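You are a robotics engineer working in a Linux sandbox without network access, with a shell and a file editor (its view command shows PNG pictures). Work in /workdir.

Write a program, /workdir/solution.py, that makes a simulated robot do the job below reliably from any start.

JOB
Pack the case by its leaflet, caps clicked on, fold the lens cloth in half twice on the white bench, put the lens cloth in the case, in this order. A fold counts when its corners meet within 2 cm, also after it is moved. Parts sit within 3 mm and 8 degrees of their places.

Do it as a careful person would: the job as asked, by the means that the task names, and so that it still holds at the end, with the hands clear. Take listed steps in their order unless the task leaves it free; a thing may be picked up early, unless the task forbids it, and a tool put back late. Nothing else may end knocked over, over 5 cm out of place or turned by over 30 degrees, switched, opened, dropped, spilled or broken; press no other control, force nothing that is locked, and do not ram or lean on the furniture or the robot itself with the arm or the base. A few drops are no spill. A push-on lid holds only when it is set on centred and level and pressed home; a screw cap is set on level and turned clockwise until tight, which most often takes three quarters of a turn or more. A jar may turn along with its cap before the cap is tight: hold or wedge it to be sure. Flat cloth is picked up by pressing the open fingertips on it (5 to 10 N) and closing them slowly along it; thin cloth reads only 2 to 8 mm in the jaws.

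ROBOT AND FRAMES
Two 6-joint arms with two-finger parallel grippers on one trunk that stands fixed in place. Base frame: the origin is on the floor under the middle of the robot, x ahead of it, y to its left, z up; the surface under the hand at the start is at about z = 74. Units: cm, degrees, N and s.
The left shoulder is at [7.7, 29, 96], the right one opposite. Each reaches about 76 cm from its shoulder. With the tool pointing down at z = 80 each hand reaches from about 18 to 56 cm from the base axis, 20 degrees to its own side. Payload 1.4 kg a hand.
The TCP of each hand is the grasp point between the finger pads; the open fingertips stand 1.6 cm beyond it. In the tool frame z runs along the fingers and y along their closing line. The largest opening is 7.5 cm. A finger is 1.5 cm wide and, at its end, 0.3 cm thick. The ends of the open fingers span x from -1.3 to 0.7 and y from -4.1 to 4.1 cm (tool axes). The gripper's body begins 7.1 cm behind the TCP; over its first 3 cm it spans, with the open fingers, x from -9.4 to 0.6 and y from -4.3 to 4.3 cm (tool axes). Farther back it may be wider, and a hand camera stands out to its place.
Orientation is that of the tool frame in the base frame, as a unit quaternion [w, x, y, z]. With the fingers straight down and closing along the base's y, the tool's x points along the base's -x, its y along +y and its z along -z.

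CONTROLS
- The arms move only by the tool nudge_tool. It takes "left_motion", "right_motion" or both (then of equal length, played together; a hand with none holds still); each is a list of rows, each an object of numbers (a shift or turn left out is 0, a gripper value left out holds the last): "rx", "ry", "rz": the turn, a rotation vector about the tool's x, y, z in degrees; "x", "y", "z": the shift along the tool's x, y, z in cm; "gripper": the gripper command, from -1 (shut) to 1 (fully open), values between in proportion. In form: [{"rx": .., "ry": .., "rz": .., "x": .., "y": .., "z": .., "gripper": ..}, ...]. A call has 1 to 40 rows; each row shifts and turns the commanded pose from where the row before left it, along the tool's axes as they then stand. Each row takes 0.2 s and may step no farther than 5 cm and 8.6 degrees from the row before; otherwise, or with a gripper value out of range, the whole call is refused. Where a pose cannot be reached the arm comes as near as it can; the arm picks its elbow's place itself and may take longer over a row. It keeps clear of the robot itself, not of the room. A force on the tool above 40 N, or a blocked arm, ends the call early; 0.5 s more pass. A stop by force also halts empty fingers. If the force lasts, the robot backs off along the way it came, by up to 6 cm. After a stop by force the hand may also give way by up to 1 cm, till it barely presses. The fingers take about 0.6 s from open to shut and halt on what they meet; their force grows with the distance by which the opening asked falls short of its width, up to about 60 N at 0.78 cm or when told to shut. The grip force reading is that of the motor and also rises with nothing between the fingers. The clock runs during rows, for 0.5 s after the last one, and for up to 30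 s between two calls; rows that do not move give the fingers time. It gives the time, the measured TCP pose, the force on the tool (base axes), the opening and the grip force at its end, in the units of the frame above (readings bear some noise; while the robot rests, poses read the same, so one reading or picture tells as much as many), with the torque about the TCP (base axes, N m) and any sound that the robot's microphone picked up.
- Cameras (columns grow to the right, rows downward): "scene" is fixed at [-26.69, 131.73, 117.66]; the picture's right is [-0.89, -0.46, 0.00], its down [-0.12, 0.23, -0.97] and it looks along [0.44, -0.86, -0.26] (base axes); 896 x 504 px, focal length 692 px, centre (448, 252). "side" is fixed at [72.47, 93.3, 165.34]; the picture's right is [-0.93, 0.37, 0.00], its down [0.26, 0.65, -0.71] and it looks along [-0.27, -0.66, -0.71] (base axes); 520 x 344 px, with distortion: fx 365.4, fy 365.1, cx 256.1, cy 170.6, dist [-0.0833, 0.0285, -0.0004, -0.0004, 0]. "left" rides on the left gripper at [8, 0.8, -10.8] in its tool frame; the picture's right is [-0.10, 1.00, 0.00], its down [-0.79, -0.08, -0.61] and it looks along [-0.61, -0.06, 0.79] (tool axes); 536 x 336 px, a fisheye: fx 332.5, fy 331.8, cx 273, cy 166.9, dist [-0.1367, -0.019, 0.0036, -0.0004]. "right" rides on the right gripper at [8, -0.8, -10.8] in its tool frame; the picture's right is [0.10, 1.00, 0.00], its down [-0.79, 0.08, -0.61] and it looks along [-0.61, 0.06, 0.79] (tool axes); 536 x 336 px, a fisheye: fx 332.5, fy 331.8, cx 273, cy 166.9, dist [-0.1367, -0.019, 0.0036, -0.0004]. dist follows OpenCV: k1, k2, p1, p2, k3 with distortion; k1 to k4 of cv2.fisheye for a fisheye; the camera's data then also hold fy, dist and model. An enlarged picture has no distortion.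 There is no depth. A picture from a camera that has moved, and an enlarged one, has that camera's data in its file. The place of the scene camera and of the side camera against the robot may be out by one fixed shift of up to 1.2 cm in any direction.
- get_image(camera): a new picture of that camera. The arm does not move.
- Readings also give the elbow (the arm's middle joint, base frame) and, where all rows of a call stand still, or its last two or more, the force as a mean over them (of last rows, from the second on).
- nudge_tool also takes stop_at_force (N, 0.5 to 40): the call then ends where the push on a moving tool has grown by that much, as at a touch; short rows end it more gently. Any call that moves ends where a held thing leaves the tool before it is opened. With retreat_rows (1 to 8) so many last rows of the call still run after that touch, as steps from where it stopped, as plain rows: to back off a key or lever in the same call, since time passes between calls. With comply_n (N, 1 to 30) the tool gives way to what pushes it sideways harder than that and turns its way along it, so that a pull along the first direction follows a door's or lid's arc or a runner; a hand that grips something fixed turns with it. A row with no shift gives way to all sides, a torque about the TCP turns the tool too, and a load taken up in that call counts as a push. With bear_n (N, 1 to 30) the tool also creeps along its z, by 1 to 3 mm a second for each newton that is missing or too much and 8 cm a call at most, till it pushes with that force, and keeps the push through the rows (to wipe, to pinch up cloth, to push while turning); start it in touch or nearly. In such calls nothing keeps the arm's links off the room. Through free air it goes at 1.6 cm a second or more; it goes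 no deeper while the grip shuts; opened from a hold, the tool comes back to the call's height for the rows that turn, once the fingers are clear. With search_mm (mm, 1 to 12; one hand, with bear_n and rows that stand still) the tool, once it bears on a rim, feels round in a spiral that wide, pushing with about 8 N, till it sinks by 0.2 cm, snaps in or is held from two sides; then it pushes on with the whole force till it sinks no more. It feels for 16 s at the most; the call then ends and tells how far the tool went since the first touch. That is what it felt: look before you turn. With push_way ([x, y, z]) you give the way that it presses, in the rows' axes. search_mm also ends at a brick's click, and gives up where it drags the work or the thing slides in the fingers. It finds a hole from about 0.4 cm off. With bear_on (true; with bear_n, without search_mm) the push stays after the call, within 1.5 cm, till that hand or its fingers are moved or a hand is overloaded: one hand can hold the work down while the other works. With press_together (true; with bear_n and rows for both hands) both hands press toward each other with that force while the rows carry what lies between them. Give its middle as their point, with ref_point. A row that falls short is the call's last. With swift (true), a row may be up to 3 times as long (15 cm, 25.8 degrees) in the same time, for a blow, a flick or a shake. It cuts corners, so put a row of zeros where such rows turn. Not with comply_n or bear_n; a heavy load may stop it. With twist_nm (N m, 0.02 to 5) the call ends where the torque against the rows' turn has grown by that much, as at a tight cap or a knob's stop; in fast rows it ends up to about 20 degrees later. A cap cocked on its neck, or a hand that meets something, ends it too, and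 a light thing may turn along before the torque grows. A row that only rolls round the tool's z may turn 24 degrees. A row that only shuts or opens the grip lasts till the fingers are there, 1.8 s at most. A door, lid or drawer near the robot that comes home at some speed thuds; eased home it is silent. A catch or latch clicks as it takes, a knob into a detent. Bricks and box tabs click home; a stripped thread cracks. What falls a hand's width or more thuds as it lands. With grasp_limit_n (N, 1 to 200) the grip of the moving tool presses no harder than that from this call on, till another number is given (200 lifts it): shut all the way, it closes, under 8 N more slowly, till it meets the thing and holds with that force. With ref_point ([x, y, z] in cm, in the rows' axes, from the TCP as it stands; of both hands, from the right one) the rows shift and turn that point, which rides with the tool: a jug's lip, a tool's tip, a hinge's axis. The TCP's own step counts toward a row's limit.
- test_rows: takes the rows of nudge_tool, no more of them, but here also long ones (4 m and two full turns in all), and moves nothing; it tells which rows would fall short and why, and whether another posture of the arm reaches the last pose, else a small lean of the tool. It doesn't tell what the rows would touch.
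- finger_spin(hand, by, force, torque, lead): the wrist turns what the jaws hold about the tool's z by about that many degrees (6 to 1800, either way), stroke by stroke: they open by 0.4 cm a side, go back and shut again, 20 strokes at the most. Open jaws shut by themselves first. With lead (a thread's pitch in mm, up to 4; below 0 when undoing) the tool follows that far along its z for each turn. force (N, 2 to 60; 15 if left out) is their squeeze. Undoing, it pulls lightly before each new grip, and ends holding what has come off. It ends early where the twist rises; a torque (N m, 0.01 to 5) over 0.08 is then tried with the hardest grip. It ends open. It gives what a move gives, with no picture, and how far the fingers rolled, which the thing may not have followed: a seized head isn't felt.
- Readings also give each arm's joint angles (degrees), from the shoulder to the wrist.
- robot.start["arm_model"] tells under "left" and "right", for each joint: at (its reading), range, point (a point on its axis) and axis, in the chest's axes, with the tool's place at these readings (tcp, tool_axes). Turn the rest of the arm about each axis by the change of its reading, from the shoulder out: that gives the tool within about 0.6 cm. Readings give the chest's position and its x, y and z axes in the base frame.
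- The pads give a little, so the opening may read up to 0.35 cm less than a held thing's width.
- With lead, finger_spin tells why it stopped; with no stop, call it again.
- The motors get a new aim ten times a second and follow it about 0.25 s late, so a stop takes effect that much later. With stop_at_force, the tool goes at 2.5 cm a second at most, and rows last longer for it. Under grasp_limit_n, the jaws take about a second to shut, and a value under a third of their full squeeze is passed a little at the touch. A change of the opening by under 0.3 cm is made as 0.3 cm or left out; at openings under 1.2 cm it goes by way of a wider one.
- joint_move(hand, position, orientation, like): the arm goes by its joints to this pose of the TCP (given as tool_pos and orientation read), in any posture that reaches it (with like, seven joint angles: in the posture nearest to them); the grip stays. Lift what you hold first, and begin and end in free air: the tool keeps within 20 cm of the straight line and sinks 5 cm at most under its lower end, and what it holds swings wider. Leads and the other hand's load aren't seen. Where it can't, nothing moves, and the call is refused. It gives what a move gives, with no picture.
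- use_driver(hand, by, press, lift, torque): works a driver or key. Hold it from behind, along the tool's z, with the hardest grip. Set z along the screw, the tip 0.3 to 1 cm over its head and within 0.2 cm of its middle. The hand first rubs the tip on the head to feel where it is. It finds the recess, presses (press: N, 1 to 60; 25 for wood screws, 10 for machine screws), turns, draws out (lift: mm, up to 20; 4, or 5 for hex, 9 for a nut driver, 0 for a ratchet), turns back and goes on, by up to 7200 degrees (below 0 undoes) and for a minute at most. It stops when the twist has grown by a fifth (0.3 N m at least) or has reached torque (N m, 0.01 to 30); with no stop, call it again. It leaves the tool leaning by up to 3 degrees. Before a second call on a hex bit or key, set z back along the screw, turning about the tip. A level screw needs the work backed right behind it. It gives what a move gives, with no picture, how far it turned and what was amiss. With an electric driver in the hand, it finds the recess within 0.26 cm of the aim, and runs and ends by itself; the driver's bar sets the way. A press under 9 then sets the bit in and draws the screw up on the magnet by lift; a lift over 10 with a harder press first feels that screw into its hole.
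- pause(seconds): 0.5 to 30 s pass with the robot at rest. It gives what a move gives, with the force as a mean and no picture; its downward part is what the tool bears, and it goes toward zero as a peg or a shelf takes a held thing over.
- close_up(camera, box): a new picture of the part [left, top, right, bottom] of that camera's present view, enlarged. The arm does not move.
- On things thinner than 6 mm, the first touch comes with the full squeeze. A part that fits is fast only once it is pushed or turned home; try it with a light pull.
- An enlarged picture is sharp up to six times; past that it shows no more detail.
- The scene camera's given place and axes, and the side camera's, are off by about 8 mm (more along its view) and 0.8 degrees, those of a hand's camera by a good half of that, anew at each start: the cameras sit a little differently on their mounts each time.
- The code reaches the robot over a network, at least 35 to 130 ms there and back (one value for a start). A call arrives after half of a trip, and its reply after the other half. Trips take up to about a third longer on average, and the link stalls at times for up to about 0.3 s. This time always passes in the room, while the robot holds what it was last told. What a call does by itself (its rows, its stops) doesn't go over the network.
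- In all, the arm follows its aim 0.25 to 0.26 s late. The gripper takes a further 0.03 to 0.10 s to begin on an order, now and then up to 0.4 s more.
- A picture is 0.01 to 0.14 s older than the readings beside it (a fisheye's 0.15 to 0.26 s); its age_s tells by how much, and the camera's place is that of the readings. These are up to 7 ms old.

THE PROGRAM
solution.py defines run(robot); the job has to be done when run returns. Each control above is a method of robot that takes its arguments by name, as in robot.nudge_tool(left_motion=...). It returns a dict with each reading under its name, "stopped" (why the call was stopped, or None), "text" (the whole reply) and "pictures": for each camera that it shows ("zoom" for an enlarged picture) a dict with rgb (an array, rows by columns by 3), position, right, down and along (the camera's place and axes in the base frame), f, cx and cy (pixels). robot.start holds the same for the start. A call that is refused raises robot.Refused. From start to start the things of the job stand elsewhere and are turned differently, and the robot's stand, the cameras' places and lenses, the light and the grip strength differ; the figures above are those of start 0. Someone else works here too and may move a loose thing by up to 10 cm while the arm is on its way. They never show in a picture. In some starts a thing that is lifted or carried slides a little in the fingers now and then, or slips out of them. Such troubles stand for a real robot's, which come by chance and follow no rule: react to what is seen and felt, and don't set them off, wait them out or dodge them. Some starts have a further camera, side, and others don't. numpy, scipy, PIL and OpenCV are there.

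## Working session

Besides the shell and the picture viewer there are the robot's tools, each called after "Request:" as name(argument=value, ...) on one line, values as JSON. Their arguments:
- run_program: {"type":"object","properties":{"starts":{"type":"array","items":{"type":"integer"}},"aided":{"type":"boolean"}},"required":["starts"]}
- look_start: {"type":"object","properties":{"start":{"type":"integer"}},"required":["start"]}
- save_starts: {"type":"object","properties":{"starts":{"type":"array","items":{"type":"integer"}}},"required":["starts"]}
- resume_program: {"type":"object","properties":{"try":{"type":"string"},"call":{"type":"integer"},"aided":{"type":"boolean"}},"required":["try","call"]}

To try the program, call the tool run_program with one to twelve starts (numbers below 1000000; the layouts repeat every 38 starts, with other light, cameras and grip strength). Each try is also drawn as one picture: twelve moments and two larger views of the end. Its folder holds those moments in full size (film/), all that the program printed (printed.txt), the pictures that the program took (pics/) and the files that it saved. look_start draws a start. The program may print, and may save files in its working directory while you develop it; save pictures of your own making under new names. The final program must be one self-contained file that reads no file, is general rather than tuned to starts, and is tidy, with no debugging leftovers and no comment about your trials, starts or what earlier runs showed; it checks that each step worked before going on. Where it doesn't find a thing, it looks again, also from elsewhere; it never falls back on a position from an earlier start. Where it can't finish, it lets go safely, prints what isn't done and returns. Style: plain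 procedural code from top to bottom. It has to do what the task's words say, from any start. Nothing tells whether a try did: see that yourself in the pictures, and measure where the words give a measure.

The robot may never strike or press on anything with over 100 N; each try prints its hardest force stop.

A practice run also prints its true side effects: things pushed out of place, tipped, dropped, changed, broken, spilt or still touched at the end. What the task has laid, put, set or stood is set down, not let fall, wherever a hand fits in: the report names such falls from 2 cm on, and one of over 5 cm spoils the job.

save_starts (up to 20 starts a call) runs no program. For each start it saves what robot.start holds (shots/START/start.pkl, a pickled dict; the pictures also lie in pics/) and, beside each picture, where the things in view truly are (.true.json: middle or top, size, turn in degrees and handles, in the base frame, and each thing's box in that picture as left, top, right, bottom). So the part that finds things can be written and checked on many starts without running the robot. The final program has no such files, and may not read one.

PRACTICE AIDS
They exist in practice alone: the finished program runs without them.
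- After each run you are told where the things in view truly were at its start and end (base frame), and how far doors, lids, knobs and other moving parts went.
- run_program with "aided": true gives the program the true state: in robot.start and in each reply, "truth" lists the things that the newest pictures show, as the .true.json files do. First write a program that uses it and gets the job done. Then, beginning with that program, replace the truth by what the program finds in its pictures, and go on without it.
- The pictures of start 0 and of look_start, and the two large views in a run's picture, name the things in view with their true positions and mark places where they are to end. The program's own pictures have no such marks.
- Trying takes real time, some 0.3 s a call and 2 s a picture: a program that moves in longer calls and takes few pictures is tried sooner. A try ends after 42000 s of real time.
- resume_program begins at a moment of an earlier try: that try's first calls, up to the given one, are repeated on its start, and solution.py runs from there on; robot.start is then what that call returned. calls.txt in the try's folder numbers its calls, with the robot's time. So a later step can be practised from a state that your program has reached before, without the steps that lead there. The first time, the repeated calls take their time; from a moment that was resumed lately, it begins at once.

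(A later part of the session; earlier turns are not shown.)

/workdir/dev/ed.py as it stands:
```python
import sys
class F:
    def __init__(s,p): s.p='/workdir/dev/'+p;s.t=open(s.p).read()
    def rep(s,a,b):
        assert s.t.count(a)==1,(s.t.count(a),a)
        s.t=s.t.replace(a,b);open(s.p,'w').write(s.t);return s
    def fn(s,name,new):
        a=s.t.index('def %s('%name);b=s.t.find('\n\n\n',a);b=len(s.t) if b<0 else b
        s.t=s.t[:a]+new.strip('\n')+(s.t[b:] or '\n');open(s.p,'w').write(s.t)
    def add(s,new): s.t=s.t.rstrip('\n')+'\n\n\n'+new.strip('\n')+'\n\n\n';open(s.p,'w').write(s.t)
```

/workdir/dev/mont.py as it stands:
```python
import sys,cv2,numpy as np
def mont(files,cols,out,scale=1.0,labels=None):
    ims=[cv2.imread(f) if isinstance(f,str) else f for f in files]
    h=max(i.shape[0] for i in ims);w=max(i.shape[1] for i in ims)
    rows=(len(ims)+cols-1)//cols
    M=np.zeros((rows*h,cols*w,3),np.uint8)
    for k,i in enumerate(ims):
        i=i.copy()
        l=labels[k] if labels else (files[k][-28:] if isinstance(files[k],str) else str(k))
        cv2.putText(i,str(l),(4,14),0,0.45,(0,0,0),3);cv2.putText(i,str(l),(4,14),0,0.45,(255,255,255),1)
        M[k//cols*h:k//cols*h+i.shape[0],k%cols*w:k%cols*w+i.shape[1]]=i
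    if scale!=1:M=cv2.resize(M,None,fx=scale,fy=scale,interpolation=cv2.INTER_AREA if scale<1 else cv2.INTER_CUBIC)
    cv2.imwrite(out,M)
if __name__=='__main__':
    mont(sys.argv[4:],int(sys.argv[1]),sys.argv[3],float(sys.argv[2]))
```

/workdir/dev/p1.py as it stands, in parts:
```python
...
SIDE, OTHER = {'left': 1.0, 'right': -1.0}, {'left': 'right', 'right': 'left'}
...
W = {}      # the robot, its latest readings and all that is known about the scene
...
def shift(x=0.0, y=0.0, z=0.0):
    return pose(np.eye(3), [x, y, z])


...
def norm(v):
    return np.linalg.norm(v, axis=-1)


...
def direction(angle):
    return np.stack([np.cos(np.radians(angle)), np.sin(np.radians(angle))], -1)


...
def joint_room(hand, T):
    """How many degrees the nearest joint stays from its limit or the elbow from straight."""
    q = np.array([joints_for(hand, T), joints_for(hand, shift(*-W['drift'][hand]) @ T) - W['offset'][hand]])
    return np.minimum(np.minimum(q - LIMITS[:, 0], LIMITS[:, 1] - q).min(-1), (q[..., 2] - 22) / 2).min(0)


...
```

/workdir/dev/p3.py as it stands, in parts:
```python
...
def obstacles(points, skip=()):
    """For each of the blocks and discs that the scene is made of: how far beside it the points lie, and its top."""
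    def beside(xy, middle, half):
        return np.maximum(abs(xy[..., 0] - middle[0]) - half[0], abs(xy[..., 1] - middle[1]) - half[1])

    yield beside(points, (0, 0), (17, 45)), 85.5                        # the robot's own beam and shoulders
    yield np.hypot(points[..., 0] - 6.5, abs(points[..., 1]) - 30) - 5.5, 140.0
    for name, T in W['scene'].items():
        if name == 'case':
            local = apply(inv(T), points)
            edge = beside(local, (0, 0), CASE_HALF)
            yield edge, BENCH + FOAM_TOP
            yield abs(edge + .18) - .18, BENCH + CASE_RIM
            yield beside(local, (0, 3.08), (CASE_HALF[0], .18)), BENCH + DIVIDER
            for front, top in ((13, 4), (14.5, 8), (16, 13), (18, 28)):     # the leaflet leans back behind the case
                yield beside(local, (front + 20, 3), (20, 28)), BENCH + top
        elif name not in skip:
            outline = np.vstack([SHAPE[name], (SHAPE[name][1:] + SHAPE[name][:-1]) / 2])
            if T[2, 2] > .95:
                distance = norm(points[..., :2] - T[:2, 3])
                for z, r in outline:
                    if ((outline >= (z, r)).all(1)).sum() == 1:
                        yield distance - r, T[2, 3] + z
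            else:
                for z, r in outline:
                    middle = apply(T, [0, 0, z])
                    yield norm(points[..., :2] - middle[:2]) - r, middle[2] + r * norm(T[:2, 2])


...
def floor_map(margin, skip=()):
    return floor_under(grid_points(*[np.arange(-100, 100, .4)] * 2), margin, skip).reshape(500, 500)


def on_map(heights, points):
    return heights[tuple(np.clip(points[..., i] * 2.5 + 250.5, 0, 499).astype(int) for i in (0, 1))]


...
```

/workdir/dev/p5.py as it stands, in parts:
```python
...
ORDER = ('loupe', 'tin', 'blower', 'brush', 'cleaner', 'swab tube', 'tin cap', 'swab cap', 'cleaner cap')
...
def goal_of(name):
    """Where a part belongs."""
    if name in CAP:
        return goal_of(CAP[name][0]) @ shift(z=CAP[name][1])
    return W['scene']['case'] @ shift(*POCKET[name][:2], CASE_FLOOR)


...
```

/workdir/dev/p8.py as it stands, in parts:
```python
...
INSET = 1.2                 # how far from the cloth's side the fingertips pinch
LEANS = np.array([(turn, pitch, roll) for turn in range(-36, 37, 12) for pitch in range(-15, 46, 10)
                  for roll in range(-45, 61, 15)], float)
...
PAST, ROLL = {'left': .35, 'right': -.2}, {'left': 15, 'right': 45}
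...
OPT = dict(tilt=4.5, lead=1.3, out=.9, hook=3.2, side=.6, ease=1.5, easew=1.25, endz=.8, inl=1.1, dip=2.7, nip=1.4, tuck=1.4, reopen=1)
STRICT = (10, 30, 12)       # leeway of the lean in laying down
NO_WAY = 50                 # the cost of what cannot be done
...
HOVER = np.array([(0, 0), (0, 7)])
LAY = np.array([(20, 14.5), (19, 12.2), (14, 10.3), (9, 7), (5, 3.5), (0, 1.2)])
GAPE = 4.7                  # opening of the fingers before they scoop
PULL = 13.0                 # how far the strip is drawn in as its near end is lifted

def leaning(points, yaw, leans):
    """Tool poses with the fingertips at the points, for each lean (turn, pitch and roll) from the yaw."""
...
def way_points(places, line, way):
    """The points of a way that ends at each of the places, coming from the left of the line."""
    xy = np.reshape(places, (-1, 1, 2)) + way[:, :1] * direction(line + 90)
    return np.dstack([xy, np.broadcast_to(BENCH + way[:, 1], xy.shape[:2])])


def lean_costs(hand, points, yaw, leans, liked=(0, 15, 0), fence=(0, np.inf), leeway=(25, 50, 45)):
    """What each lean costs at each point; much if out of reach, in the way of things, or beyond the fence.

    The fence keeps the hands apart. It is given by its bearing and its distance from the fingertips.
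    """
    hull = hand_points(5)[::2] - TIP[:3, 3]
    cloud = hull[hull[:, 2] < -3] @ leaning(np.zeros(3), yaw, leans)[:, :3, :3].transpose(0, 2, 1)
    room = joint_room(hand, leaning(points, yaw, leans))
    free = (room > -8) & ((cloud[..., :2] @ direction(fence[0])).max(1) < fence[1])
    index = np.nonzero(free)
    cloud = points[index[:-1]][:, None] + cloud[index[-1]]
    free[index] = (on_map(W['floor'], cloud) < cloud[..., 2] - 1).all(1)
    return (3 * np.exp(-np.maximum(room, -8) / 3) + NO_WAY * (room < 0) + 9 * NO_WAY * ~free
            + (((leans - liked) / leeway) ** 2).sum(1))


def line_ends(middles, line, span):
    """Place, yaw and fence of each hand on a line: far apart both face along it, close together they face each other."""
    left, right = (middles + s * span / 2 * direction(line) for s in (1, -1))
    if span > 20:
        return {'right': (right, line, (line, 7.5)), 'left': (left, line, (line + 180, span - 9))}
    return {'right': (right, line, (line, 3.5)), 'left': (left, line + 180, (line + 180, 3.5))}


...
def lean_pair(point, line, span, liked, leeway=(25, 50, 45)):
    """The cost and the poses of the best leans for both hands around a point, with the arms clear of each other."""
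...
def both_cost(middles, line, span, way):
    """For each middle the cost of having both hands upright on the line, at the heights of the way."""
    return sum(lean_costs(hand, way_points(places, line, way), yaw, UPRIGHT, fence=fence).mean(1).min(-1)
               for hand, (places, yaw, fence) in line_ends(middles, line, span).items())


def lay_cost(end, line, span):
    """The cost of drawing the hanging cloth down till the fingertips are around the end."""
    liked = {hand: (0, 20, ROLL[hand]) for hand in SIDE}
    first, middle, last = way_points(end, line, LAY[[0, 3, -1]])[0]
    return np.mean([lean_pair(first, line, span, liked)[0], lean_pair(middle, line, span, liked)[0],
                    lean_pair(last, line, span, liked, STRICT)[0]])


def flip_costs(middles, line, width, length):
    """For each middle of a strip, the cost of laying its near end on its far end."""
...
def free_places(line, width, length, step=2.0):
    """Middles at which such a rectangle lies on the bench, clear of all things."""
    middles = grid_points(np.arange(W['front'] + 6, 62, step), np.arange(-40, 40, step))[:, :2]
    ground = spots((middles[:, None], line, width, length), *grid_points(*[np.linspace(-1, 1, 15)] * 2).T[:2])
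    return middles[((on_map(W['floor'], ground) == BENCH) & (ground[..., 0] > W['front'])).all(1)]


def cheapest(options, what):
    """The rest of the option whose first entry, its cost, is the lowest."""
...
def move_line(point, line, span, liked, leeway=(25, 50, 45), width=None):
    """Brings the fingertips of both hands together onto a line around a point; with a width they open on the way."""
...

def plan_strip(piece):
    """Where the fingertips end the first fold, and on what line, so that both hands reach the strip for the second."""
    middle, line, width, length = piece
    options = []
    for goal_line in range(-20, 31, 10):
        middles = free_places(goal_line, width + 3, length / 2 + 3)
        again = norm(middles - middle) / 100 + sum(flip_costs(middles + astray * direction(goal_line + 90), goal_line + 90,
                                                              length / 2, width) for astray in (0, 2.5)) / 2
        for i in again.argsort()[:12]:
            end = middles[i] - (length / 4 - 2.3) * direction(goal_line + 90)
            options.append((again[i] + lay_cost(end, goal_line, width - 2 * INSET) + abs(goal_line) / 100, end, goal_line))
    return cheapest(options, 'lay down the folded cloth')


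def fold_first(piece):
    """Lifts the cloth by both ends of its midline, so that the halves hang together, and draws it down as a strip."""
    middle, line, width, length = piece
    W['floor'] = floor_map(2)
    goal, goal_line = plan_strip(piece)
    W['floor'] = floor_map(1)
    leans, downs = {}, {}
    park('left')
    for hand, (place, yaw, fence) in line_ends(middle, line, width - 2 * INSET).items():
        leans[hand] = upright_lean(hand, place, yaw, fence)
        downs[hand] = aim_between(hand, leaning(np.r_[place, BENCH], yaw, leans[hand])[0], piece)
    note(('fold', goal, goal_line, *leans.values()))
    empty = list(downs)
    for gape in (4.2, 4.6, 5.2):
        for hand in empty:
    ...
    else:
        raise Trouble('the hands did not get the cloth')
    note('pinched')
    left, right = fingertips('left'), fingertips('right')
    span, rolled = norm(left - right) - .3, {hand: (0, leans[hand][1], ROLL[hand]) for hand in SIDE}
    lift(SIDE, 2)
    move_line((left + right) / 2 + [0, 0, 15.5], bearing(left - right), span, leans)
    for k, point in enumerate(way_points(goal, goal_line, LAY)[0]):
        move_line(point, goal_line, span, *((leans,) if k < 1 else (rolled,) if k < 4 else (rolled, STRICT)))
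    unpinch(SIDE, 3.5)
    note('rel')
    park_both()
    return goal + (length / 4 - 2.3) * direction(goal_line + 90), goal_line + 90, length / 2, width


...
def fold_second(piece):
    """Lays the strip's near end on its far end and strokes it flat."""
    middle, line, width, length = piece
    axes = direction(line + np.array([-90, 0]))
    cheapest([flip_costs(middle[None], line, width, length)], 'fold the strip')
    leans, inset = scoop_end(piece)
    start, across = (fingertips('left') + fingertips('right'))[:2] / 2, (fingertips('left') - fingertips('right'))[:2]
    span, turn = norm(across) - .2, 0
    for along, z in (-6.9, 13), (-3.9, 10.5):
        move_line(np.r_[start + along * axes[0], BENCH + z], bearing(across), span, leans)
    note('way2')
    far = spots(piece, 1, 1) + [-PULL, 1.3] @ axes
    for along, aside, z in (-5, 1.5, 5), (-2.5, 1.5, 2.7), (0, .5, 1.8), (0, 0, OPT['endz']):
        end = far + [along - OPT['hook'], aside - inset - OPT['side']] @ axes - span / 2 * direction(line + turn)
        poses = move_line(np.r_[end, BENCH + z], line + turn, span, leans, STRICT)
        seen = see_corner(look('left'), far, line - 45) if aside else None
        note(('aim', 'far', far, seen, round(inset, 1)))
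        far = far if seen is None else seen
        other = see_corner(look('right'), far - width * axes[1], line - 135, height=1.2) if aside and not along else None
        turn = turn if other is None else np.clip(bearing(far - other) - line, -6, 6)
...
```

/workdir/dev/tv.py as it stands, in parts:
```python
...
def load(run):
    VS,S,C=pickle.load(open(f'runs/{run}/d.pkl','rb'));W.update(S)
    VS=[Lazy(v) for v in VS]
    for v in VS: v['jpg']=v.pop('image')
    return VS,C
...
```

```bash
cd /workdir/dev; cat > pf.py <<'E'
from tv import *
import time
VS,C=load('083_start500')
case=W['scene']['case'].copy();width=length=28.2
for cx,cy in[(48,-9.5),(53,-9.5),(58,-9.5),(48,-14.5)][int(sys.argv[1])::4]:
    W['scene']={'case':shift(cx-case[0,3],cy-case[1,3])@case}
    for n in ORDER: W['scene'][n]=goal_of(n)
    W['front']=cx-28.5;out=[]
    for margin,ast in((2,2.5),(1.5,2),(1,1.5)):
      W['floor']=floor_map(margin);s='%s %s m%s:'%(cx,cy,margin)
      for goal_line in range(-30, 61, 10):
        middles = free_places(goal_line, width + 3, length / 2 + 3,1.5)
        again=sum(flip_costs(middles + a * direction(goal_line + 90), goal_line + 90,length / 2, width) for a in (0, ast)) / 2
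        op=[]
        for i in again.argsort()[:12]:
            if again[i]>30: break
            end = middles[i] - (length / 4 - 2.3) * direction(goal_line + 90)
            op.append((again[i] + lay_cost(end, goal_line, width - 2 * INSET),again[i],*middles[i]))
        if op: s+=' [%d] %.0f/%.0f (%.0f,%.0f)'%(goal_line,*min(op))
      out.append(s)
    print('\n'.join(out))
E
nproc; time (for i in 0 1 2 3; do OMP_NUM_THREADS=1 python3 pf.py $i & done; wait)
```

```text
2
58 -9.5 m2: [-20] 189/7 (48,23) [-10] 4/4 (48,20) [0] 2/2 (46,18)
58 -9.5 m1.5: [-20] 188/7 (48,23) [-10] 3/3 (48,20) [0] 2/2 (46,18)
58 -9.5 m1: [-30] 192/11 (50,23) [-20] 187/6 (48,22) [-10] 3/3 (48,20) [0] 2/2 (46,18)
48 -9.5 m2: [-20] 186/10 (40,23) [-10] 156/5 (39,20) [0] 303/2 (36,18)
48 -9.5 m1.5: [-20] 186/9 (40,23) [-10] 156/5 (39,20) [0] 214/7 (39,29) [10] 469/18 (38,29)
48 -9.5 m1: [-20] 159/7 (40,22) [-10] 155/4 (38,20) [0] 154/2 (38,17) [10] 332/5 (38,29)
53 -9.5 m2: [-20] 191/8 (47,23) [-10] 155/4 (44,20) [0] 153/2 (41,18)
53 -9.5 m1.5: [-20] 190/8 (47,23) [-10] 13/4 (44,20) [0] 153/2 (41,17)
53 -9.5 m1: [-20] 53/6 (44,22) [-10] 5/4 (46,20) [0] 153/2 (41,17)
48 -14.5 m2: [-20] 156/6 (42,17) [-10] 153/3 (39,16) [0] 153/2 (36,12) [10] 10/3 (42,24) [20] 9/3 (39,24)
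48 -14.5 m1.5: [-30] 161/9 (42,18) [-20] 48/7 (44,20) [-10] 153/3 (39,16) [0] 153/2 (36,12) [10] 8/3 (42,24) [20] 3/3 (40,23) [30] 5/5 (39,22)
48 -14.5 m1: [-30] 160/8 (42,18) [-20] 38/5 (44,17) [-10] 152/1 (38,14) [0] 153/2 (36,12) [10] 4/2 (42,23) [20] 3/3 (40,23) [30] 4/4 (38,22)
real	0m28.761s
user	0m43.534s
sys	0m5.273s
```

```bash
cd /workdir/dev; cat > pg.py <<'E'
from tv import *
VS,C=load('083_start500')
case=W['scene']['case'].copy();width=length=28.2
for cx,cy,ms in[(48,-9.5,[(36,18,0),(38,18,0),(39,20,-10),(36,20,10)]),(53,-9.5,[(41,18,0),(43,18,0),(44,20,-10)]),(48,-14.5,[(36,12,0),(38,13,0)]),(53,-14.5,[(41,13,0),(43,13,0)])]:
    W['scene']={'case':shift(cx-case[0,3],cy-case[1,3])@case}
    for n in ORDER: W['scene'][n]=goal_of(n)
    W['front']=cx-28.5;W['floor']=floor_map(2)
    for x,y,line in ms:
        end=np.array([x,y])-(length/4-2.3)*direction(line+90);liked = {hand: (0, 20, ROLL[hand]) for hand in SIDE}
        P=way_points(end,line,LAY)[0]
        print(cx,cy,x,y,line,'flip',flip_costs(np.array([[x,y],[x,y+2.5]]),line+90,14.1,28.2),*[[round(lean_pair(p,line+sw*d/20,25.8,liked)[0]) for p,d in zip(P,LAY[:,0])] for sw in(0,15,30)])
E
python3 pg.py
```

```text
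48 -9.5 36 18 0 flip [2.32 2.34] [450, 450, 1, 1, 450, 450] [0, 0, 0, 0, 450, 450] [0, 0, 0, 0, 450, 450]
48 -9.5 38 18 0 flip [226.33 226.35] [6, 78, 0, 0, 450, 450] [0, 0, 0, 0, 450, 450] [0, 0, 0, 0, 450, 450]
48 -9.5 39 20 -10 flip [4.32 5.55] [2, 1, 2, 1, 450, 450] [0, 0, 0, 1, 450, 450] [0, 0, 0, 0, 450, 450]
48 -9.5 36 20 10 flip [451.64 453.72] [9, 96, 0, 0, 450, 450] [0, 0, 0, 0, 450, 450] [0, 0, 0, 0, 450, 450]
53 -9.5 41 18 0 flip [2.32 2.32] [0, 0, 0, 0, 450, 450] [0, 0, 0, 0, 450, 450] [0, 0, 0, 0, 450, 450]
53 -9.5 43 18 0 flip [226.45 226.55] [0, 0, 0, 0, 450, 450] [0, 0, 0, 0, 450, 450] [0, 0, 0, 0, 450, 450]
53 -9.5 44 20 -10 flip [3.59 4.84] [1, 0, 0, 1, 75, 450] [0, 0, 0, 1, 6, 450] [0, 0, 0, 0, 450, 450]
48 -14.5 36 12 0 flip [2.33 2.33] [0, 0, 0, 0, 450, 450] [0, 0, 0, 0, 450, 450] [0, 0, 0, 0, 450, 450]
48 -14.5 38 13 0 flip [226.33 226.33] [0, 0, 0, 0, 450, 450] [0, 0, 0, 0, 450, 450] [0, 0, 0, 0, 450, 450]
53 -14.5 41 13 0 flip [2.32 2.32] [0, 0, 0, 0, 450, 450] [0, 0, 0, 0, 450, 450] [0, 0, 0, 0, 450, 450]
53 -14.5 43 13 0 flip [226.33 226.34] [0, 0, 0, 0, 450, 450] [0, 0, 0, 0, 450, 450] [0, 0, 0, 0, 450, 450]
```

```bash
cd /workdir/dev; sed -n 1,75p p1.py
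```

```text
"""Packs the lens care kit by its leaflet, folds the lens cloth twice and lays it in the case.

Lengths are in cm and angles in degrees. Poses are 4 x 4 matrices in the base frame.
"""
import contextlib
import functools

import cv2
import numpy as np
from scipy.spatial import ConvexHull
from scipy.spatial.transform import Rotation

BENCH = 74.0
SIDE, OTHER = {'left': 1.0, 'right': -1.0}, {'left': 'right', 'right': 'left'}
LIMITS = np.array([[-148, 173], [-88, 118], [2, 175], [-88, 88], [2, 178], [-118, 118]], float)
UPPER_ARM, FOREARM, ELBOW_BEND = 26.4, np.hypot(24.5, 6.0), np.arctan2(24.5, 6.0)
FULL_OPEN = 7.5

# Colours are relative to the white of the bench.
COLOUR = {
    'blue': (.23, .39, .63), 'foam': (.3, .3, .33), 'black': (.27, .27, .28), 'glass': (.53, .53, .56),
    'silver': (1.08, 1.08, 1.09), 'pink': (1.11, .96, .95), 'tan': (.7, .53, .36), 'bristle': (.33, .3, .28),
    'red': (.8, .25, .23), 'mint': (.7, .88, .75), 'white': (1.15, 1.15, 1.14), 'teal': (.34, .72, .82),
    'green': (.32, .66, .41), 'yellow': (1.02, .84, .2), 'cloth': (1.05, .92, .48)}

# Outline of each round part from its foot up: (height, radius, colour of the band that ends here).
PROFILE = {
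    'loupe': [(0, 2.1, ''), (1.42, 2.1, 'black'), (1.42, 1.78, 'black'), (3.59, 1.78, 'black'), (3.59, 1.28, 'black'),
              (3.2, 1.28, 'black'), (3.2, 0, 'glass')],
    'tin': [(0, 2.21, ''), (.09, 2.3, 'silver'), (2.37, 2.3, 'silver'), (2.37, 2.04, 'silver'), (3.03, 2.04, 'silver'),
            (3.2, 1.81, 'silver'), (3.2, 0, 'pink')],
    'blower': [(0, 1.8, ''), (.1, 1.89, 'red'), (1.6, 1.89, 'red'), (2.6, 2.24, 'red'), (4.3, 2.24, 'red'),
               (6.2, .8, 'red'), (6.2, .57, 'red'), (9.2, .24, 'black'), (9.2, 0, 'black')],
    'brush': [(0, 1, ''), (.08, 1.07, 'tan'), (4.22, 1.07, 'tan'), (4.22, .94, 'tan'), (5.26, .94, 'silver'),
              (6.88, 1.16, 'bristle'), (7.58, .63, 'bristle'), (7.58, 0, 'bristle')],
    'cleaner': [(0, 1.64, ''), (.06, 1.7, 'teal'), (1.82, 1.7, 'teal'), (4.82, 1.7, 'white'), (5.84, 1.7, 'teal'),
                (6.04, 1.49, 'teal'), (6.04, 1.09, 'teal'), (7.04, 1.09, 'white'), (7.04, .6, 'white'),
                (8.15, .6, 'white'), (8.15, 0, 'white')],
    'swab tube': [(0, 1.28, ''), (5.92, 1.28, 'mint'), (5.92, 1.05, 'mint'), (6.67, 1.05, 'mint'), (6.86, .78, 'mint'),
                  (6.86, 0, 'white')],
    'tin cap': [(0, 2.31, ''), (.09, 2.4, 'yellow'), (1.05, 2.4, 'yellow'), (1.14, 2.31, 'yellow'), (1.14, 0, 'yellow')],
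    'swab cap': [(0, 1.33, ''), (.06, 1.39, 'green'), (1.24, 1.39, 'green'), (1.34, 1.29, 'green'), (1.34, 0, 'green')],
    'cleaner cap': [(0, 1.35, ''), (.1, 1.45, 'white'), (2.46, 1.45, 'white'), (2.54, 1.37, 'white'), (2.54, 0, 'white')]}
SHAPE = {name: np.array([p[:2] for p in outline], float) for name, outline in PROFILE.items()}

# The case, in its own frame: the origin is under its middle and the pockets lie toward +y.
CASE_HALF, CASE_RIM, DIVIDER, FOAM_TOP, CASE_FLOOR = np.array([9.7, 16.1]), 2.22, 2.42, 1.76, .42
FOAM_MIDDLE, FOAM_HALF = np.array([0, 9.49]), np.array([9.34, 6.24])
BAY_MIDDLE, BAY_HALF = np.array([0, -6.4]), np.array([9.3, 9.3])
POCKET = {'loupe': (-6.2, 6.4, 2.15), 'tin': (-6.2, 12.6, 2.35), 'blower': (0, 6.4, 1.95),
          'brush': (0, 12.6, 1.15), 'cleaner': (6.2, 6.4, 1.76), 'swab tube': (6.2, 12.6, 1.35)}

W = {}      # the robot, its latest readings and all that is known about the scene


class Trouble(Exception):
    """A step could not be done."""


# ---------------------------------------------------------------- geometry and arm model

def rot(v):
    return cv2.Rodrigues(np.radians(np.asarray(v, float)))[0]


def pose(R, p):
    T = np.eye(4)
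    T[:3, :3], T[:3, 3] = R, p
    return T


def shift(x=0.0, y=0.0, z=0.0):
    return pose(np.eye(3), [x, y, z])
```

```bash
cd /workdir/dev; cat > ph.py <<'E'
from tv import *
VS,C=load('083_start500')
case=W['scene']['case'].copy();cx,cy=53,-9.5
W['scene']={'case':shift(cx-case[0,3],cy-case[1,3])@case}
for n in ORDER: W['scene'][n]=goal_of(n);print(n,W['scene'][n][:3,3])
W['floor']=floor_map(2)
for x in range(70,36,-3): print(x,*['%2.0f'%(on_map(W['floor'],np.array([x,y,0]))-74) for y in range(24,-4,-1)])
for hand,(place,yaw,fence) in line_ends(np.array([41,13.2]),0,25.8).items():
    c=lean_costs(hand,np.r_[place,75.2][None],yaw,LEANS,(0,20,0),fence)[0];print(hand,place,c.min(),LEANS[c.argmin()],joint_room(hand,leaning(np.r_[place,75.2],yaw,LEANS)).max())
E
python3 ph.py
```

```text
loupe [46.85 -3.05 74.42]
tin [46.9   3.15 74.42]
blower [53.05 -3.1  74.42]
brush [53.1   3.1  74.42]
cleaner [59.25 -3.15 74.42]
swab tube [59.3   3.05 74.42]
tin cap [46.9   3.15 76.79]
swab cap [59.3   3.05 80.34]
cleaner cap [59.25 -3.15 80.46]
70  0 28 28 28 28 28 28 28 28 28 28 28 28 28 28 28 28 28 28 28 28 28 28 28 28 28 28 28
67  0  8  8  8  8  8  8  8  8  8 13 13 13 13 13 13 13 13 13 13 13 13 13 13 13 13 13 13
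64  0  0  0  0  0  0  0  0  0  0  0  0  0  0  0  0  2  2  2  2  2  2  2  2  2  2  2  2
61  0  0  0  0  0  0  0  0  0  0  0  0  0  0  0  0  2  2  2  8  8  8  8  8  2  9  9  9
58  0  0  0  0  0  0  0  0  0  0  0  0  0  0  0  0  2  2  8  8  8  8  8  8  9  9  9  9
55  0  0  0  0  0  0  0  0  0  0  0  0  0  0  0  0  2  2  2  7  8  8  8  8  5  6  7 10
52  0  0  0  0  0  0  0  0  0  0  0  0  0  0  0  0  2  2  7  8  8  8  8  8  6  7 10 10
49  0  0  0  0  0  0  0  0  0  0  0  0  0  0  0  0  2  2  4  4  4  4  4  4  4  4  5  5
46  0  0  0  0  0  0  0  0  0  0  0  0  0  0  0  0  2  4  4  4  4  4  4  4  4  4  4  4
43  0  0  0  0  0  0  0  0  0  0  0  0  0  0  0  0  2  2  2  4  4  4  4  4  2  2  2  4
40  0  0  0  0  0  0  0  0  0  0  0  0  0  0  0  0  0  0  0  0  0  0  0  0  0  0  0  0
37  0  0  0  0  0  0  0  0  0  0  0  0  0  0  0  0  0  0  0  0  0  0  0  0  0  0  0  0
right [28.1 13.2] 450.0105380436004 [ 0. 25.  0.] 50.42608366707929
left [53.9 13.2] 0.010179189640021711 [ 0. 25.  0.] 49.46779950853674
```

```bash
cd /workdir/dev; cat > v3.py <<'E'
import json,cv2,numpy as np
from mont import mont
ims=[]
for f in('/workdir/runs/095_start1410/pics/000_scene','/workdir/runs/095_start1455/pics/000_scene'):
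    j=json.load(open(f+'.json'));im=cv2.imread(f+'.png');S=2;im=cv2.resize(im,None,fx=S,fy=S)
    def pr(p):
        d=np.array(p)-j['position'];return (int(S*(j['cx']+j['f']*(d@j['right'])/(d@j['along']))),int(S*(j['cy']+j['f']*(d@j['down'])/(d@j['along']))))
    for z in(85.5,74):
        P=[pr((x,y,z)) for x,y in((17,45),(17,-45),(-17,-45),(-17,45))];cv2.polylines(im,[np.array(P)],True,(0,0,255) if z>80 else(255,0,0),1)
    x,y=pr((10,0,90));x=max(x,380);y=max(y,250);ims.append(im[y-250:y+250,x-380:x+380]);print(j['position'])
mont(ims,2,'/workdir/v/a.png')
E
python3 v3.py
```

```text
[-4.95, -97.92, 133.26]
[14.36, -118.59, 108.82]
```

View /workdir/v/a.png

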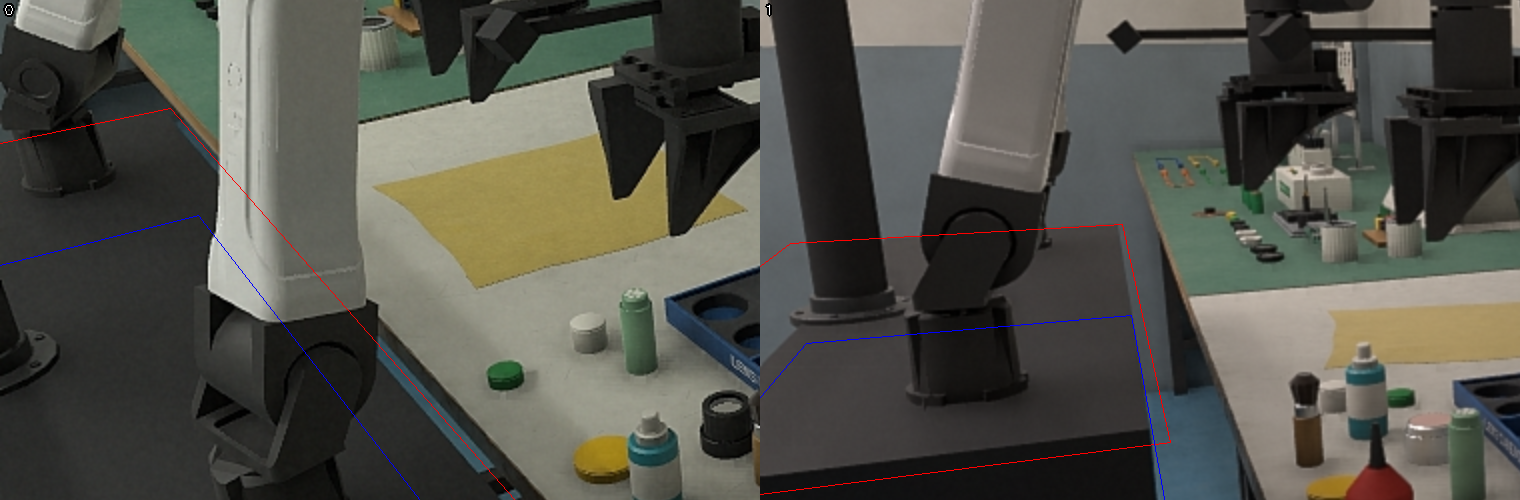

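```bash
cd /workdir/dev; cat > pf.py <<'E'
from tv import *
import time
VS,C=load('083_start500')
case=W['scene']['case'].copy();width=length=28.2
def lay_cost(end, line, span, sw=20):
    liked = {hand: (0, 20, ROLL[hand]) for hand in SIDE}
    first, middle, last = way_points(end, line, LAY[[0, 3, -1]])[0]
    return np.mean([lean_pair(first, line+sw, span, liked)[0], lean_pair(middle, line+sw*.45, span, liked)[0],
                    lean_pair(last, line, span, liked, STRICT)[0]])
for cx,cy in[(48,-9.5),(53,-9.5),(53,-14.5),(48,-14.5)][int(sys.argv[1])::2]:
    W['scene']={'case':shift(cx-case[0,3],cy-case[1,3])@case}
    for n in ORDER: W['scene'][n]=goal_of(n)
    W['front']=cx-28.5;out=[]
    for margin,ast,PULL in((1.7,2,13),(1.7,2,17),(1.7,2,20)):
      W['floor']=floor_map(margin);s='%s %s P%s:'%(cx,cy,PULL)
      for goal_line in range(-30, 61, 10):
        middles = free_places(goal_line, width + 3, length / 2 + 3,1.5);ends=middles - (length / 4 - 2.3) * direction(goal_line + 90)
        again=sum(flip_costs(middles + a * direction(goal_line + 90), goal_line + 90,length / 2, width) for a in (0, ast)) / 2+both_cost(ends,goal_line,25.8,LAY[-1:])/10
        op=[]
        for i in again.argsort()[:12]:
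            if again[i]>30: break
            op.append((again[i] + lay_cost(ends[i], goal_line, width - 2 * INSET),again[i],*middles[i]))
        if op: s+=' [%d] %.0f/%.0f (%.0f,%.0f)'%(goal_line,*min(op))
      out.append(s)
    print('\n'.join(out))
E
sed -i 's/(0, 0), (17, 45)), 85.5  /(0, 0), (16, 45)), 85.5  /' p3.py; time (for i in 0 1; do OMP_NUM_THREADS=1 python3 pf.py $i & done; wait)
```

```text
53 -9.5 P13: [-20] 9/8 (47,23)
53 -9.5 P17: [-20] 9/8 (47,23)
53 -9.5 P20: [-20] 9/8 (47,23)
48 -14.5 P13: [0] 10/4 (44,24) [10] 4/3 (42,24) [20] 3/3 (40,23) [30] 5/5 (38,23)
48 -14.5 P17: [0] 10/4 (44,24) [10] 4/3 (42,24) [20] 3/3 (40,23) [30] 5/5 (38,23)
48 -14.5 P20: [0] 10/4 (44,24) [10] 4/3 (42,24) [20] 3/3 (40,23) [30] 5/5 (38,23)
48 -9.5 P13:
48 -9.5 P17:
48 -9.5 P20:
53 -14.5 P13: [-30] 9/9 (47,20) [-20] 5/5 (47,17) [-10] 6/6 (47,24) [0] 4/3 (44,24) [10] 3/3 (42,24)
53 -14.5 P17: [-30] 9/9 (47,20) [-20] 5/5 (47,17) [-10] 6/6 (47,24) [0] 4/3 (44,24) [10] 3/3 (42,24)
53 -14.5 P20: [-30] 9/9 (47,20) [-20] 5/5 (47,17) [-10] 6/6 (47,24) [0] 4/3 (44,24) [10] 3/3 (42,24)
real	0m13.806s
user	0m25.859s
sys	0m0.442s
```

```bash
cd /workdir/dev; sed -i "s/^import time/import time,tv/; s/      W\['floor'\]=floor_map(margin);s=/      tv.PULL=PULL;W['floor']=floor_map(margin);s=/" pf.py; time (for i in 0 1; do OMP_NUM_THREADS=1 python3 pf.py $i & done; wait)
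```

```text
48 -9.5 P13:
48 -9.5 P17: [10] 5/4 (42,29)
48 -9.5 P20: [0] 9/3 (44,18) [10] 4/4 (44,30)
53 -14.5 P13: [-30] 9/9 (47,20) [-20] 5/5 (47,17) [-10] 6/6 (47,24) [0] 4/3 (44,24) [10] 3/3 (42,24)
53 -14.5 P17: [-30] 9/8 (47,20) [-20] 4/4 (47,17) [-10] 3/1 (46,16) [0] 2/2 (46,23) [10] 2/2 (46,24)
53 -14.5 P20: [-30] 36/18 (48,22) [-20] 5/5 (48,20) [-10] 2/2 (48,17) [0] 2/2 (47,24) [10] 3/3 (48,26)
53 -9.5 P13: [-20] 9/8 (47,23)
53 -9.5 P17: [-20] 8/7 (47,23) [-10] 4/4 (47,20) [0] 2/2 (46,18)
53 -9.5 P20: [-20] 35/8 (48,24) [-10] 4/4 (48,22) [0] 2/2 (47,20)
48 -14.5 P13: [0] 10/4 (44,24) [10] 4/3 (42,24) [20] 3/3 (40,23) [30] 5/5 (38,23)
48 -14.5 P17: [0] 5/5 (45,28) [10] 2/2 (44,24) [20] 2/2 (42,24)
48 -14.5 P20: [0] 5/4 (45,28) [10] 2/2 (44,26) [20] 2/2 (44,26) [30] 21/21 (44,28)
real	0m17.402s
user	0m32.602s
sys	0m0.535s
```

```bash
cd /workdir/dev; cat > e.py <<'E'
from ed import F
f=F('p8.py')
f.rep("PULL = 13.0                 # how far the strip is drawn in as its near end is lifted","SWING = .8                  # degrees by which the line of the hands turns for each cm of laying down\nPULLS = (13, 17)            # how far the strip may be drawn in as its near end is lifted")
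f.fn('lay_cost','''def lay_cost(end, line, span):
    """The cost of drawing the hanging cloth down till the fingertips are around the end."""
    liked, way = {hand: (0, 20, ROLL[hand]) for hand in SIDE}, LAY[[0, 3, -1]]
    return np.mean([lean_pair(point, line + SWING * aside, span, liked, LOOSE if aside else STRICT)[0]
                    for point, aside in zip(way_points(end, line, way)[0], way[:, 0])])
''')
f.fn('flip_costs','''def flip_costs(middles, line, width, length, pull):
    """For each middle of a strip, the cost of laying its near end on its far end."""
    ahead, span = direction(line - 90), width - 2.2
    starts = middles - (length / 2 - 3) * ahead
    room = (middles - pull * ahead)[:, 0] - abs(ahead[1]) * width / 2 - W['front']
    return (both_cost(starts - ahead, line, span, HOVER) + both_cost(starts - (pull - 8) * ahead, line, span, np.array([(0, 13)]))
            + both_cost(starts + (length - 1 - pull) * ahead, line, span, HOVER) + room / 15 + NO_WAY * (room < 2) + (pull - 13) / 2)
''')
f.rep("STRICT = (10, 30, 12)       # leeway of the lean in laying down","LOOSE, STRICT = (25, 50, 45), (10, 30, 12)      # leeways of a lean")
f.t=f.t.replace("leeway=(25, 50, 45)","leeway=LOOSE")
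f.fn('plan_strip','''def plan_strip(piece):
    """Where the fingertips end the first fold, and on what line, so that both hands reach the strip for the second."""
    middle, line, width, length = piece
    span, options = width - 2 * INSET, []
    for goal_line in range(-20, 31, 10):
        middles, left = free_places(goal_line, width + 3, length / 2 + 3, 1.5), direction(goal_line + 90)
        ends = middles - (length / 4 - 2.3) * left
        cost = np.min([sum(flip_costs(middles + astray * left, goal_line + 90, length / 2, width, pull) for astray in (0, 2.5)) / 2
                       for pull in PULLS], 0) + norm(middles - middle) / 100
        for i in (cost + both_cost(ends, goal_line, span, LAY[-1:]) / 10).argsort()[:12]:
            options.append((cost[i] + lay_cost(ends[i], goal_line, span) + abs(goal_line) / 100, ends[i], goal_line))
    return cheapest(options, 'lay down the folded cloth')
''')
f.rep("floor_map(2)","floor_map(1.7)").rep("floor_map(1)\n","floor_map(.8)\n")
f.rep("move_line(point, goal_line, span, *(","move_line(point, goal_line + SWING * LAY[k, 0], span, *(")
f.rep("    cheapest([flip_costs(middle[None], line, width, length)], 'fold the strip')","    pull = cheapest([(flip_costs(middle[None], line, width, length, pull)[0] / 5, pull) for pull in PULLS], 'fold the strip')[0]")
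f.rep("(-6.9, 13), (-3.9, 10.5)","(6.1 - pull, 13), (9.1 - pull, 10.5)")
f.rep("[-PULL, 1.3]","[-pull, 1.3]")
E
python3 e.py; cat > pf.py <<'E'
from tv import *
import time,tv
VS,C=load('083_start500')
case=W['scene']['case'].copy()
for cx,cy in[(x,y) for x in(48,53,58,63) for y in(-29.5,-19.5,-14.5,-9.5)][int(sys.argv[1])::2]:
    W['scene']={'case':shift(cx-case[0,3],cy-case[1,3])@case}
    for n in ORDER: W['scene'][n]=goal_of(n)
    W['front']=cx-28.5;W['floor']=floor_map(1.7);o=[];t=time.time()
    tv.note=lambda t:o.append(t[2]) if t[0]=='cost' else 0
    try: g,l=plan_strip((np.array([45,cy+40]),90,28.2,28.2));m=g+4.75*direction(l+90)
    except Trouble: print(cx,cy,o);continue
    t=time.time()-t;W['floor']=floor_map(.8);ms=m+np.array([(0,0),(1.2,0),(-1.2,0),(0,1.5),(0,-1.2)])
    print(cx,cy,o,m,l,*[flip_costs(ms,l+90,14.2,28.5,p).round() for p in PULLS],'%.0fs'%t)
E
time (for i in 0 1; do OMP_NUM_THREADS=1 python3 pf.py $i & done | sort; wait)
```

```text
48 -14.5 [np.float64(4.1)] [42.  24.5] 10 [3. 3. 2. 3. 2.] [ 4.  4.  3.  4. 50.] 6s
48 -19.5 [np.float64(2.2)] [40.5 18.5] 20 [2. 2. 2. 2. 2.] [ 4.  3. 54.  4.  4.] 7s
48 -29.5 [np.float64(1.8)] [40.5  9.5] 20 [1. 2. 1. 1. 1.] [ 3.  3. 53.  3.  3.] 8s
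48 -9.5 [np.float64(19.7)]
53 -14.5 [np.float64(3.5)] [42.5 24.5] 10 [2. 3. 2. 3. 2.] [53. 53. 53. 53. 54.] 5s
53 -19.5 [np.float64(2.0)] [45.5 20. ] 0 [2. 2. 2. 2. 2.] [3. 4. 3. 3. 3.] 7s
53 -29.5 [np.float64(1.6)] [44.   9.5] 10 [1. 2. 1. 1. 1.] [53.  3. 53. 53. 53.] 7s
53 -9.5 [np.float64(4.6)] [45.5 18.5] 0 [227. 227. 227. 227. 227.] [4. 4. 4. 3. 4.] 5s
58 -14.5 [np.float64(2.4)] [47.5 15.5] -10 [1. 2. 1. 2. 1.] [53. 53. 53. 53. 53.] 5s
58 -19.5 [np.float64(1.8)] [46. 20.] 0 [2. 2. 1. 2. 1.] [53. 53. 53. 53. 53.] 6s
58 -29.5 [np.float64(1.4)] [46. 11.] 0 [1. 1. 1. 1. 1.] [53. 53. 53. 53. 53.] 6s
58 -9.5 [np.float64(2.5)] [46.  18.5] 0 [2. 2. 2. 2. 2.] [53. 53. 53. 53. 53.] 5s
63 -14.5 [np.float64(2.9)] [51. 17.] 0 [2. 3. 2. 2. 2.] [53. 53. 53. 53. 53.] 5s
63 -19.5 [np.float64(2.9)] [51. 17.] 0 [2. 3. 2. 2. 2.] [53. 53. 53. 53. 53.] 5s
63 -29.5 [np.float64(2.5)] [51.  12.5] 0 [2. 2. 1. 2. 2.] [53. 53. 53. 53. 53.] 5s
63 -9.5 [np.float64(2.9)] [51. 17.] 0 [2. 3. 2. 2. 2.] [53. 53. 53. 53. 53.] 5s
real	0m50.479s
user	0m0.001s
sys	0m0.004s
```

```bash
cd /workdir/dev; cat > pg.py <<'E'
from tv import *
VS,C=load('083_start500')
case=W['scene']['case'].copy();width=length=28.2;cx,cy=47.5,-9.3
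W['scene']={'case':shift(cx-case[0,3],cy-case[1,3])@case}
for n in ORDER: W['scene'][n]=goal_of(n)
W['front']=19.5;W['floor']=floor_map(1.7)
for pull in (15,17,19,21)[int(sys.argv[1])::2]:
      s='P%s:'%pull
      for goal_line in range(-30, 41, 10):
        middles = free_places(goal_line, width + 3, length / 2 + 3,1.5);ends=middles - (length / 4 - 2.3) * direction(goal_line + 90)
        again=sum(flip_costs(middles + a * direction(goal_line + 90), goal_line + 90,length / 2, width,pull) for a in (0, 2.5)) / 2
        op=[]
        for i in (again+both_cost(ends,goal_line,25.8,LAY[-1:])/10).argsort()[:12]:
            op.append((again[i] + lay_cost(ends[i], goal_line, width - 2 * INSET),again[i],*middles[i]))
        if min(op)[0]<60: s+=' [%d] %.0f/%.0f (%.0f,%.0f)'%(goal_line,*min(op))
      print(s)
E
for i in 0 1; do OMP_NUM_THREADS=1 python3 pg.py $i & done | sort; wait
```

```text
P15:
P17:
P19: [10] 28/27 (44,30)
P21: [10] 10/9 (45,30)
```

```bash
cd /workdir/dev; sed -i 's/(15,17,19,21)/(20,21.5,22,23)/' pg.py; for i in 0 1; do OMP_NUM_THREADS=1 python3 pg.py $i & done | sort; wait; cat >> pg.py <<'E'
E
cat > ph.py <<'E'
from tv import *
VS,C=load('083_start500')
case=W['scene']['case'].copy();width=length=28.2;cx,cy=47.5,-9.3
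W['scene']={'case':shift(cx-case[0,3],cy-case[1,3])@case}
for n in ORDER: W['scene'][n]=goal_of(n)
W['front']=19.5;W['floor']=floor_map(1.7)
for nm,way in(('hover',HOVER),('z13',np.array([(0,13)]))):
  for line in(90,100):
    print(nm,line,'y=34..14')
    for x in range(48,34,-2) if nm=='hover' else range(24,16,-2): print(x,*['%4.0f'%c for c in both_cost(np.array([(x,y) for y in range(34,13,-2)],float),line,11.9,way)])
print('lay end')
for line in(0,10):
  for x in range(48,38,-2): print(line,x,*['%4.0f'%lay_cost(np.array([x,y])-4.75*direction(line+90),line,25.8) for y in range(34,13,-2)])
E
python3 ph.py
```

```text
P20: [10] 10/9 (44,30)
P21.5:
P22: [10] 60/59 (45,32)
P23: [10] 47/46 (46,32)
hover 90 y=34..14
48  544  544  544  265  227  226  226  226  226  225  225
46  544  544   78  227  226  226  226  226  225  225  225
44  544  314    2  226  226  226  226  225  225  225  225
42  544    3    1  226  226  226  225  225  225  225  225
40   40    2    1  226  226  225  225  225  225  225  225
38    3    2    1    2    2    1    1    1    1    1    0
36    2    2    2    1    1    1    1    0    1    1    0
hover 100 y=34..14
48  543  543  543  542  453  452  451  451  451  451  226
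46  543  543  543  453  452  451  226  226  451  226  225
44  543  543  309  227  226  226  226  226  226  225  225
42  543  319    2  226  226  226  226  225  225  225  225
40  540    3    1  226  226  226  225  225  225  225  225
38   66    2    1  226  226  225  225  225  225  225  225
36    2    1    1    1    1    1    1    1    1    1    1
z13 90 y=34..14
24    5    3    3    3    2    1    0    0    0    0    0
22   68   57    4    3    3    2    0    0    0    0    0
20  451   93   64    5    3    3    1    0    0    0    0
18  452  451  450  450  450  450  450  450    0    0    0
z13 100 y=34..14
24    3    3    2    2    1    0    0    0    0    0    0
22    4    3    3    3    2    0    0    0    0    0    0
20   70   60    5   68   59    1    0   70    1    1    1
18  451  450  450  450  450  450  450  450  450    3    1
lay end
0 48  182  182  182    3    3  150  150  150  150  150  150
0 46  181  181   21    0    1    1    1    1    4  150  150
0 44  182  182    2    1    1    1    1    1    1    2    2
0 42  332  181  151  151  150  150  150  150  150  151  151
0 40  332  172  151  151  150  150  150  150  150  151  151
10 48  181    2    2    2    3    3  150  150  150  150  150
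10 46  181    1    1    1    1    1    3    4    4  150  150
10 44   25    0    0    0    0    1    1    1    1    1    1
10 42    5    2    2    1    1    1    1    1    1    1    2
10 40  151  151  151  150  150  150  150  150  150  150  151
```

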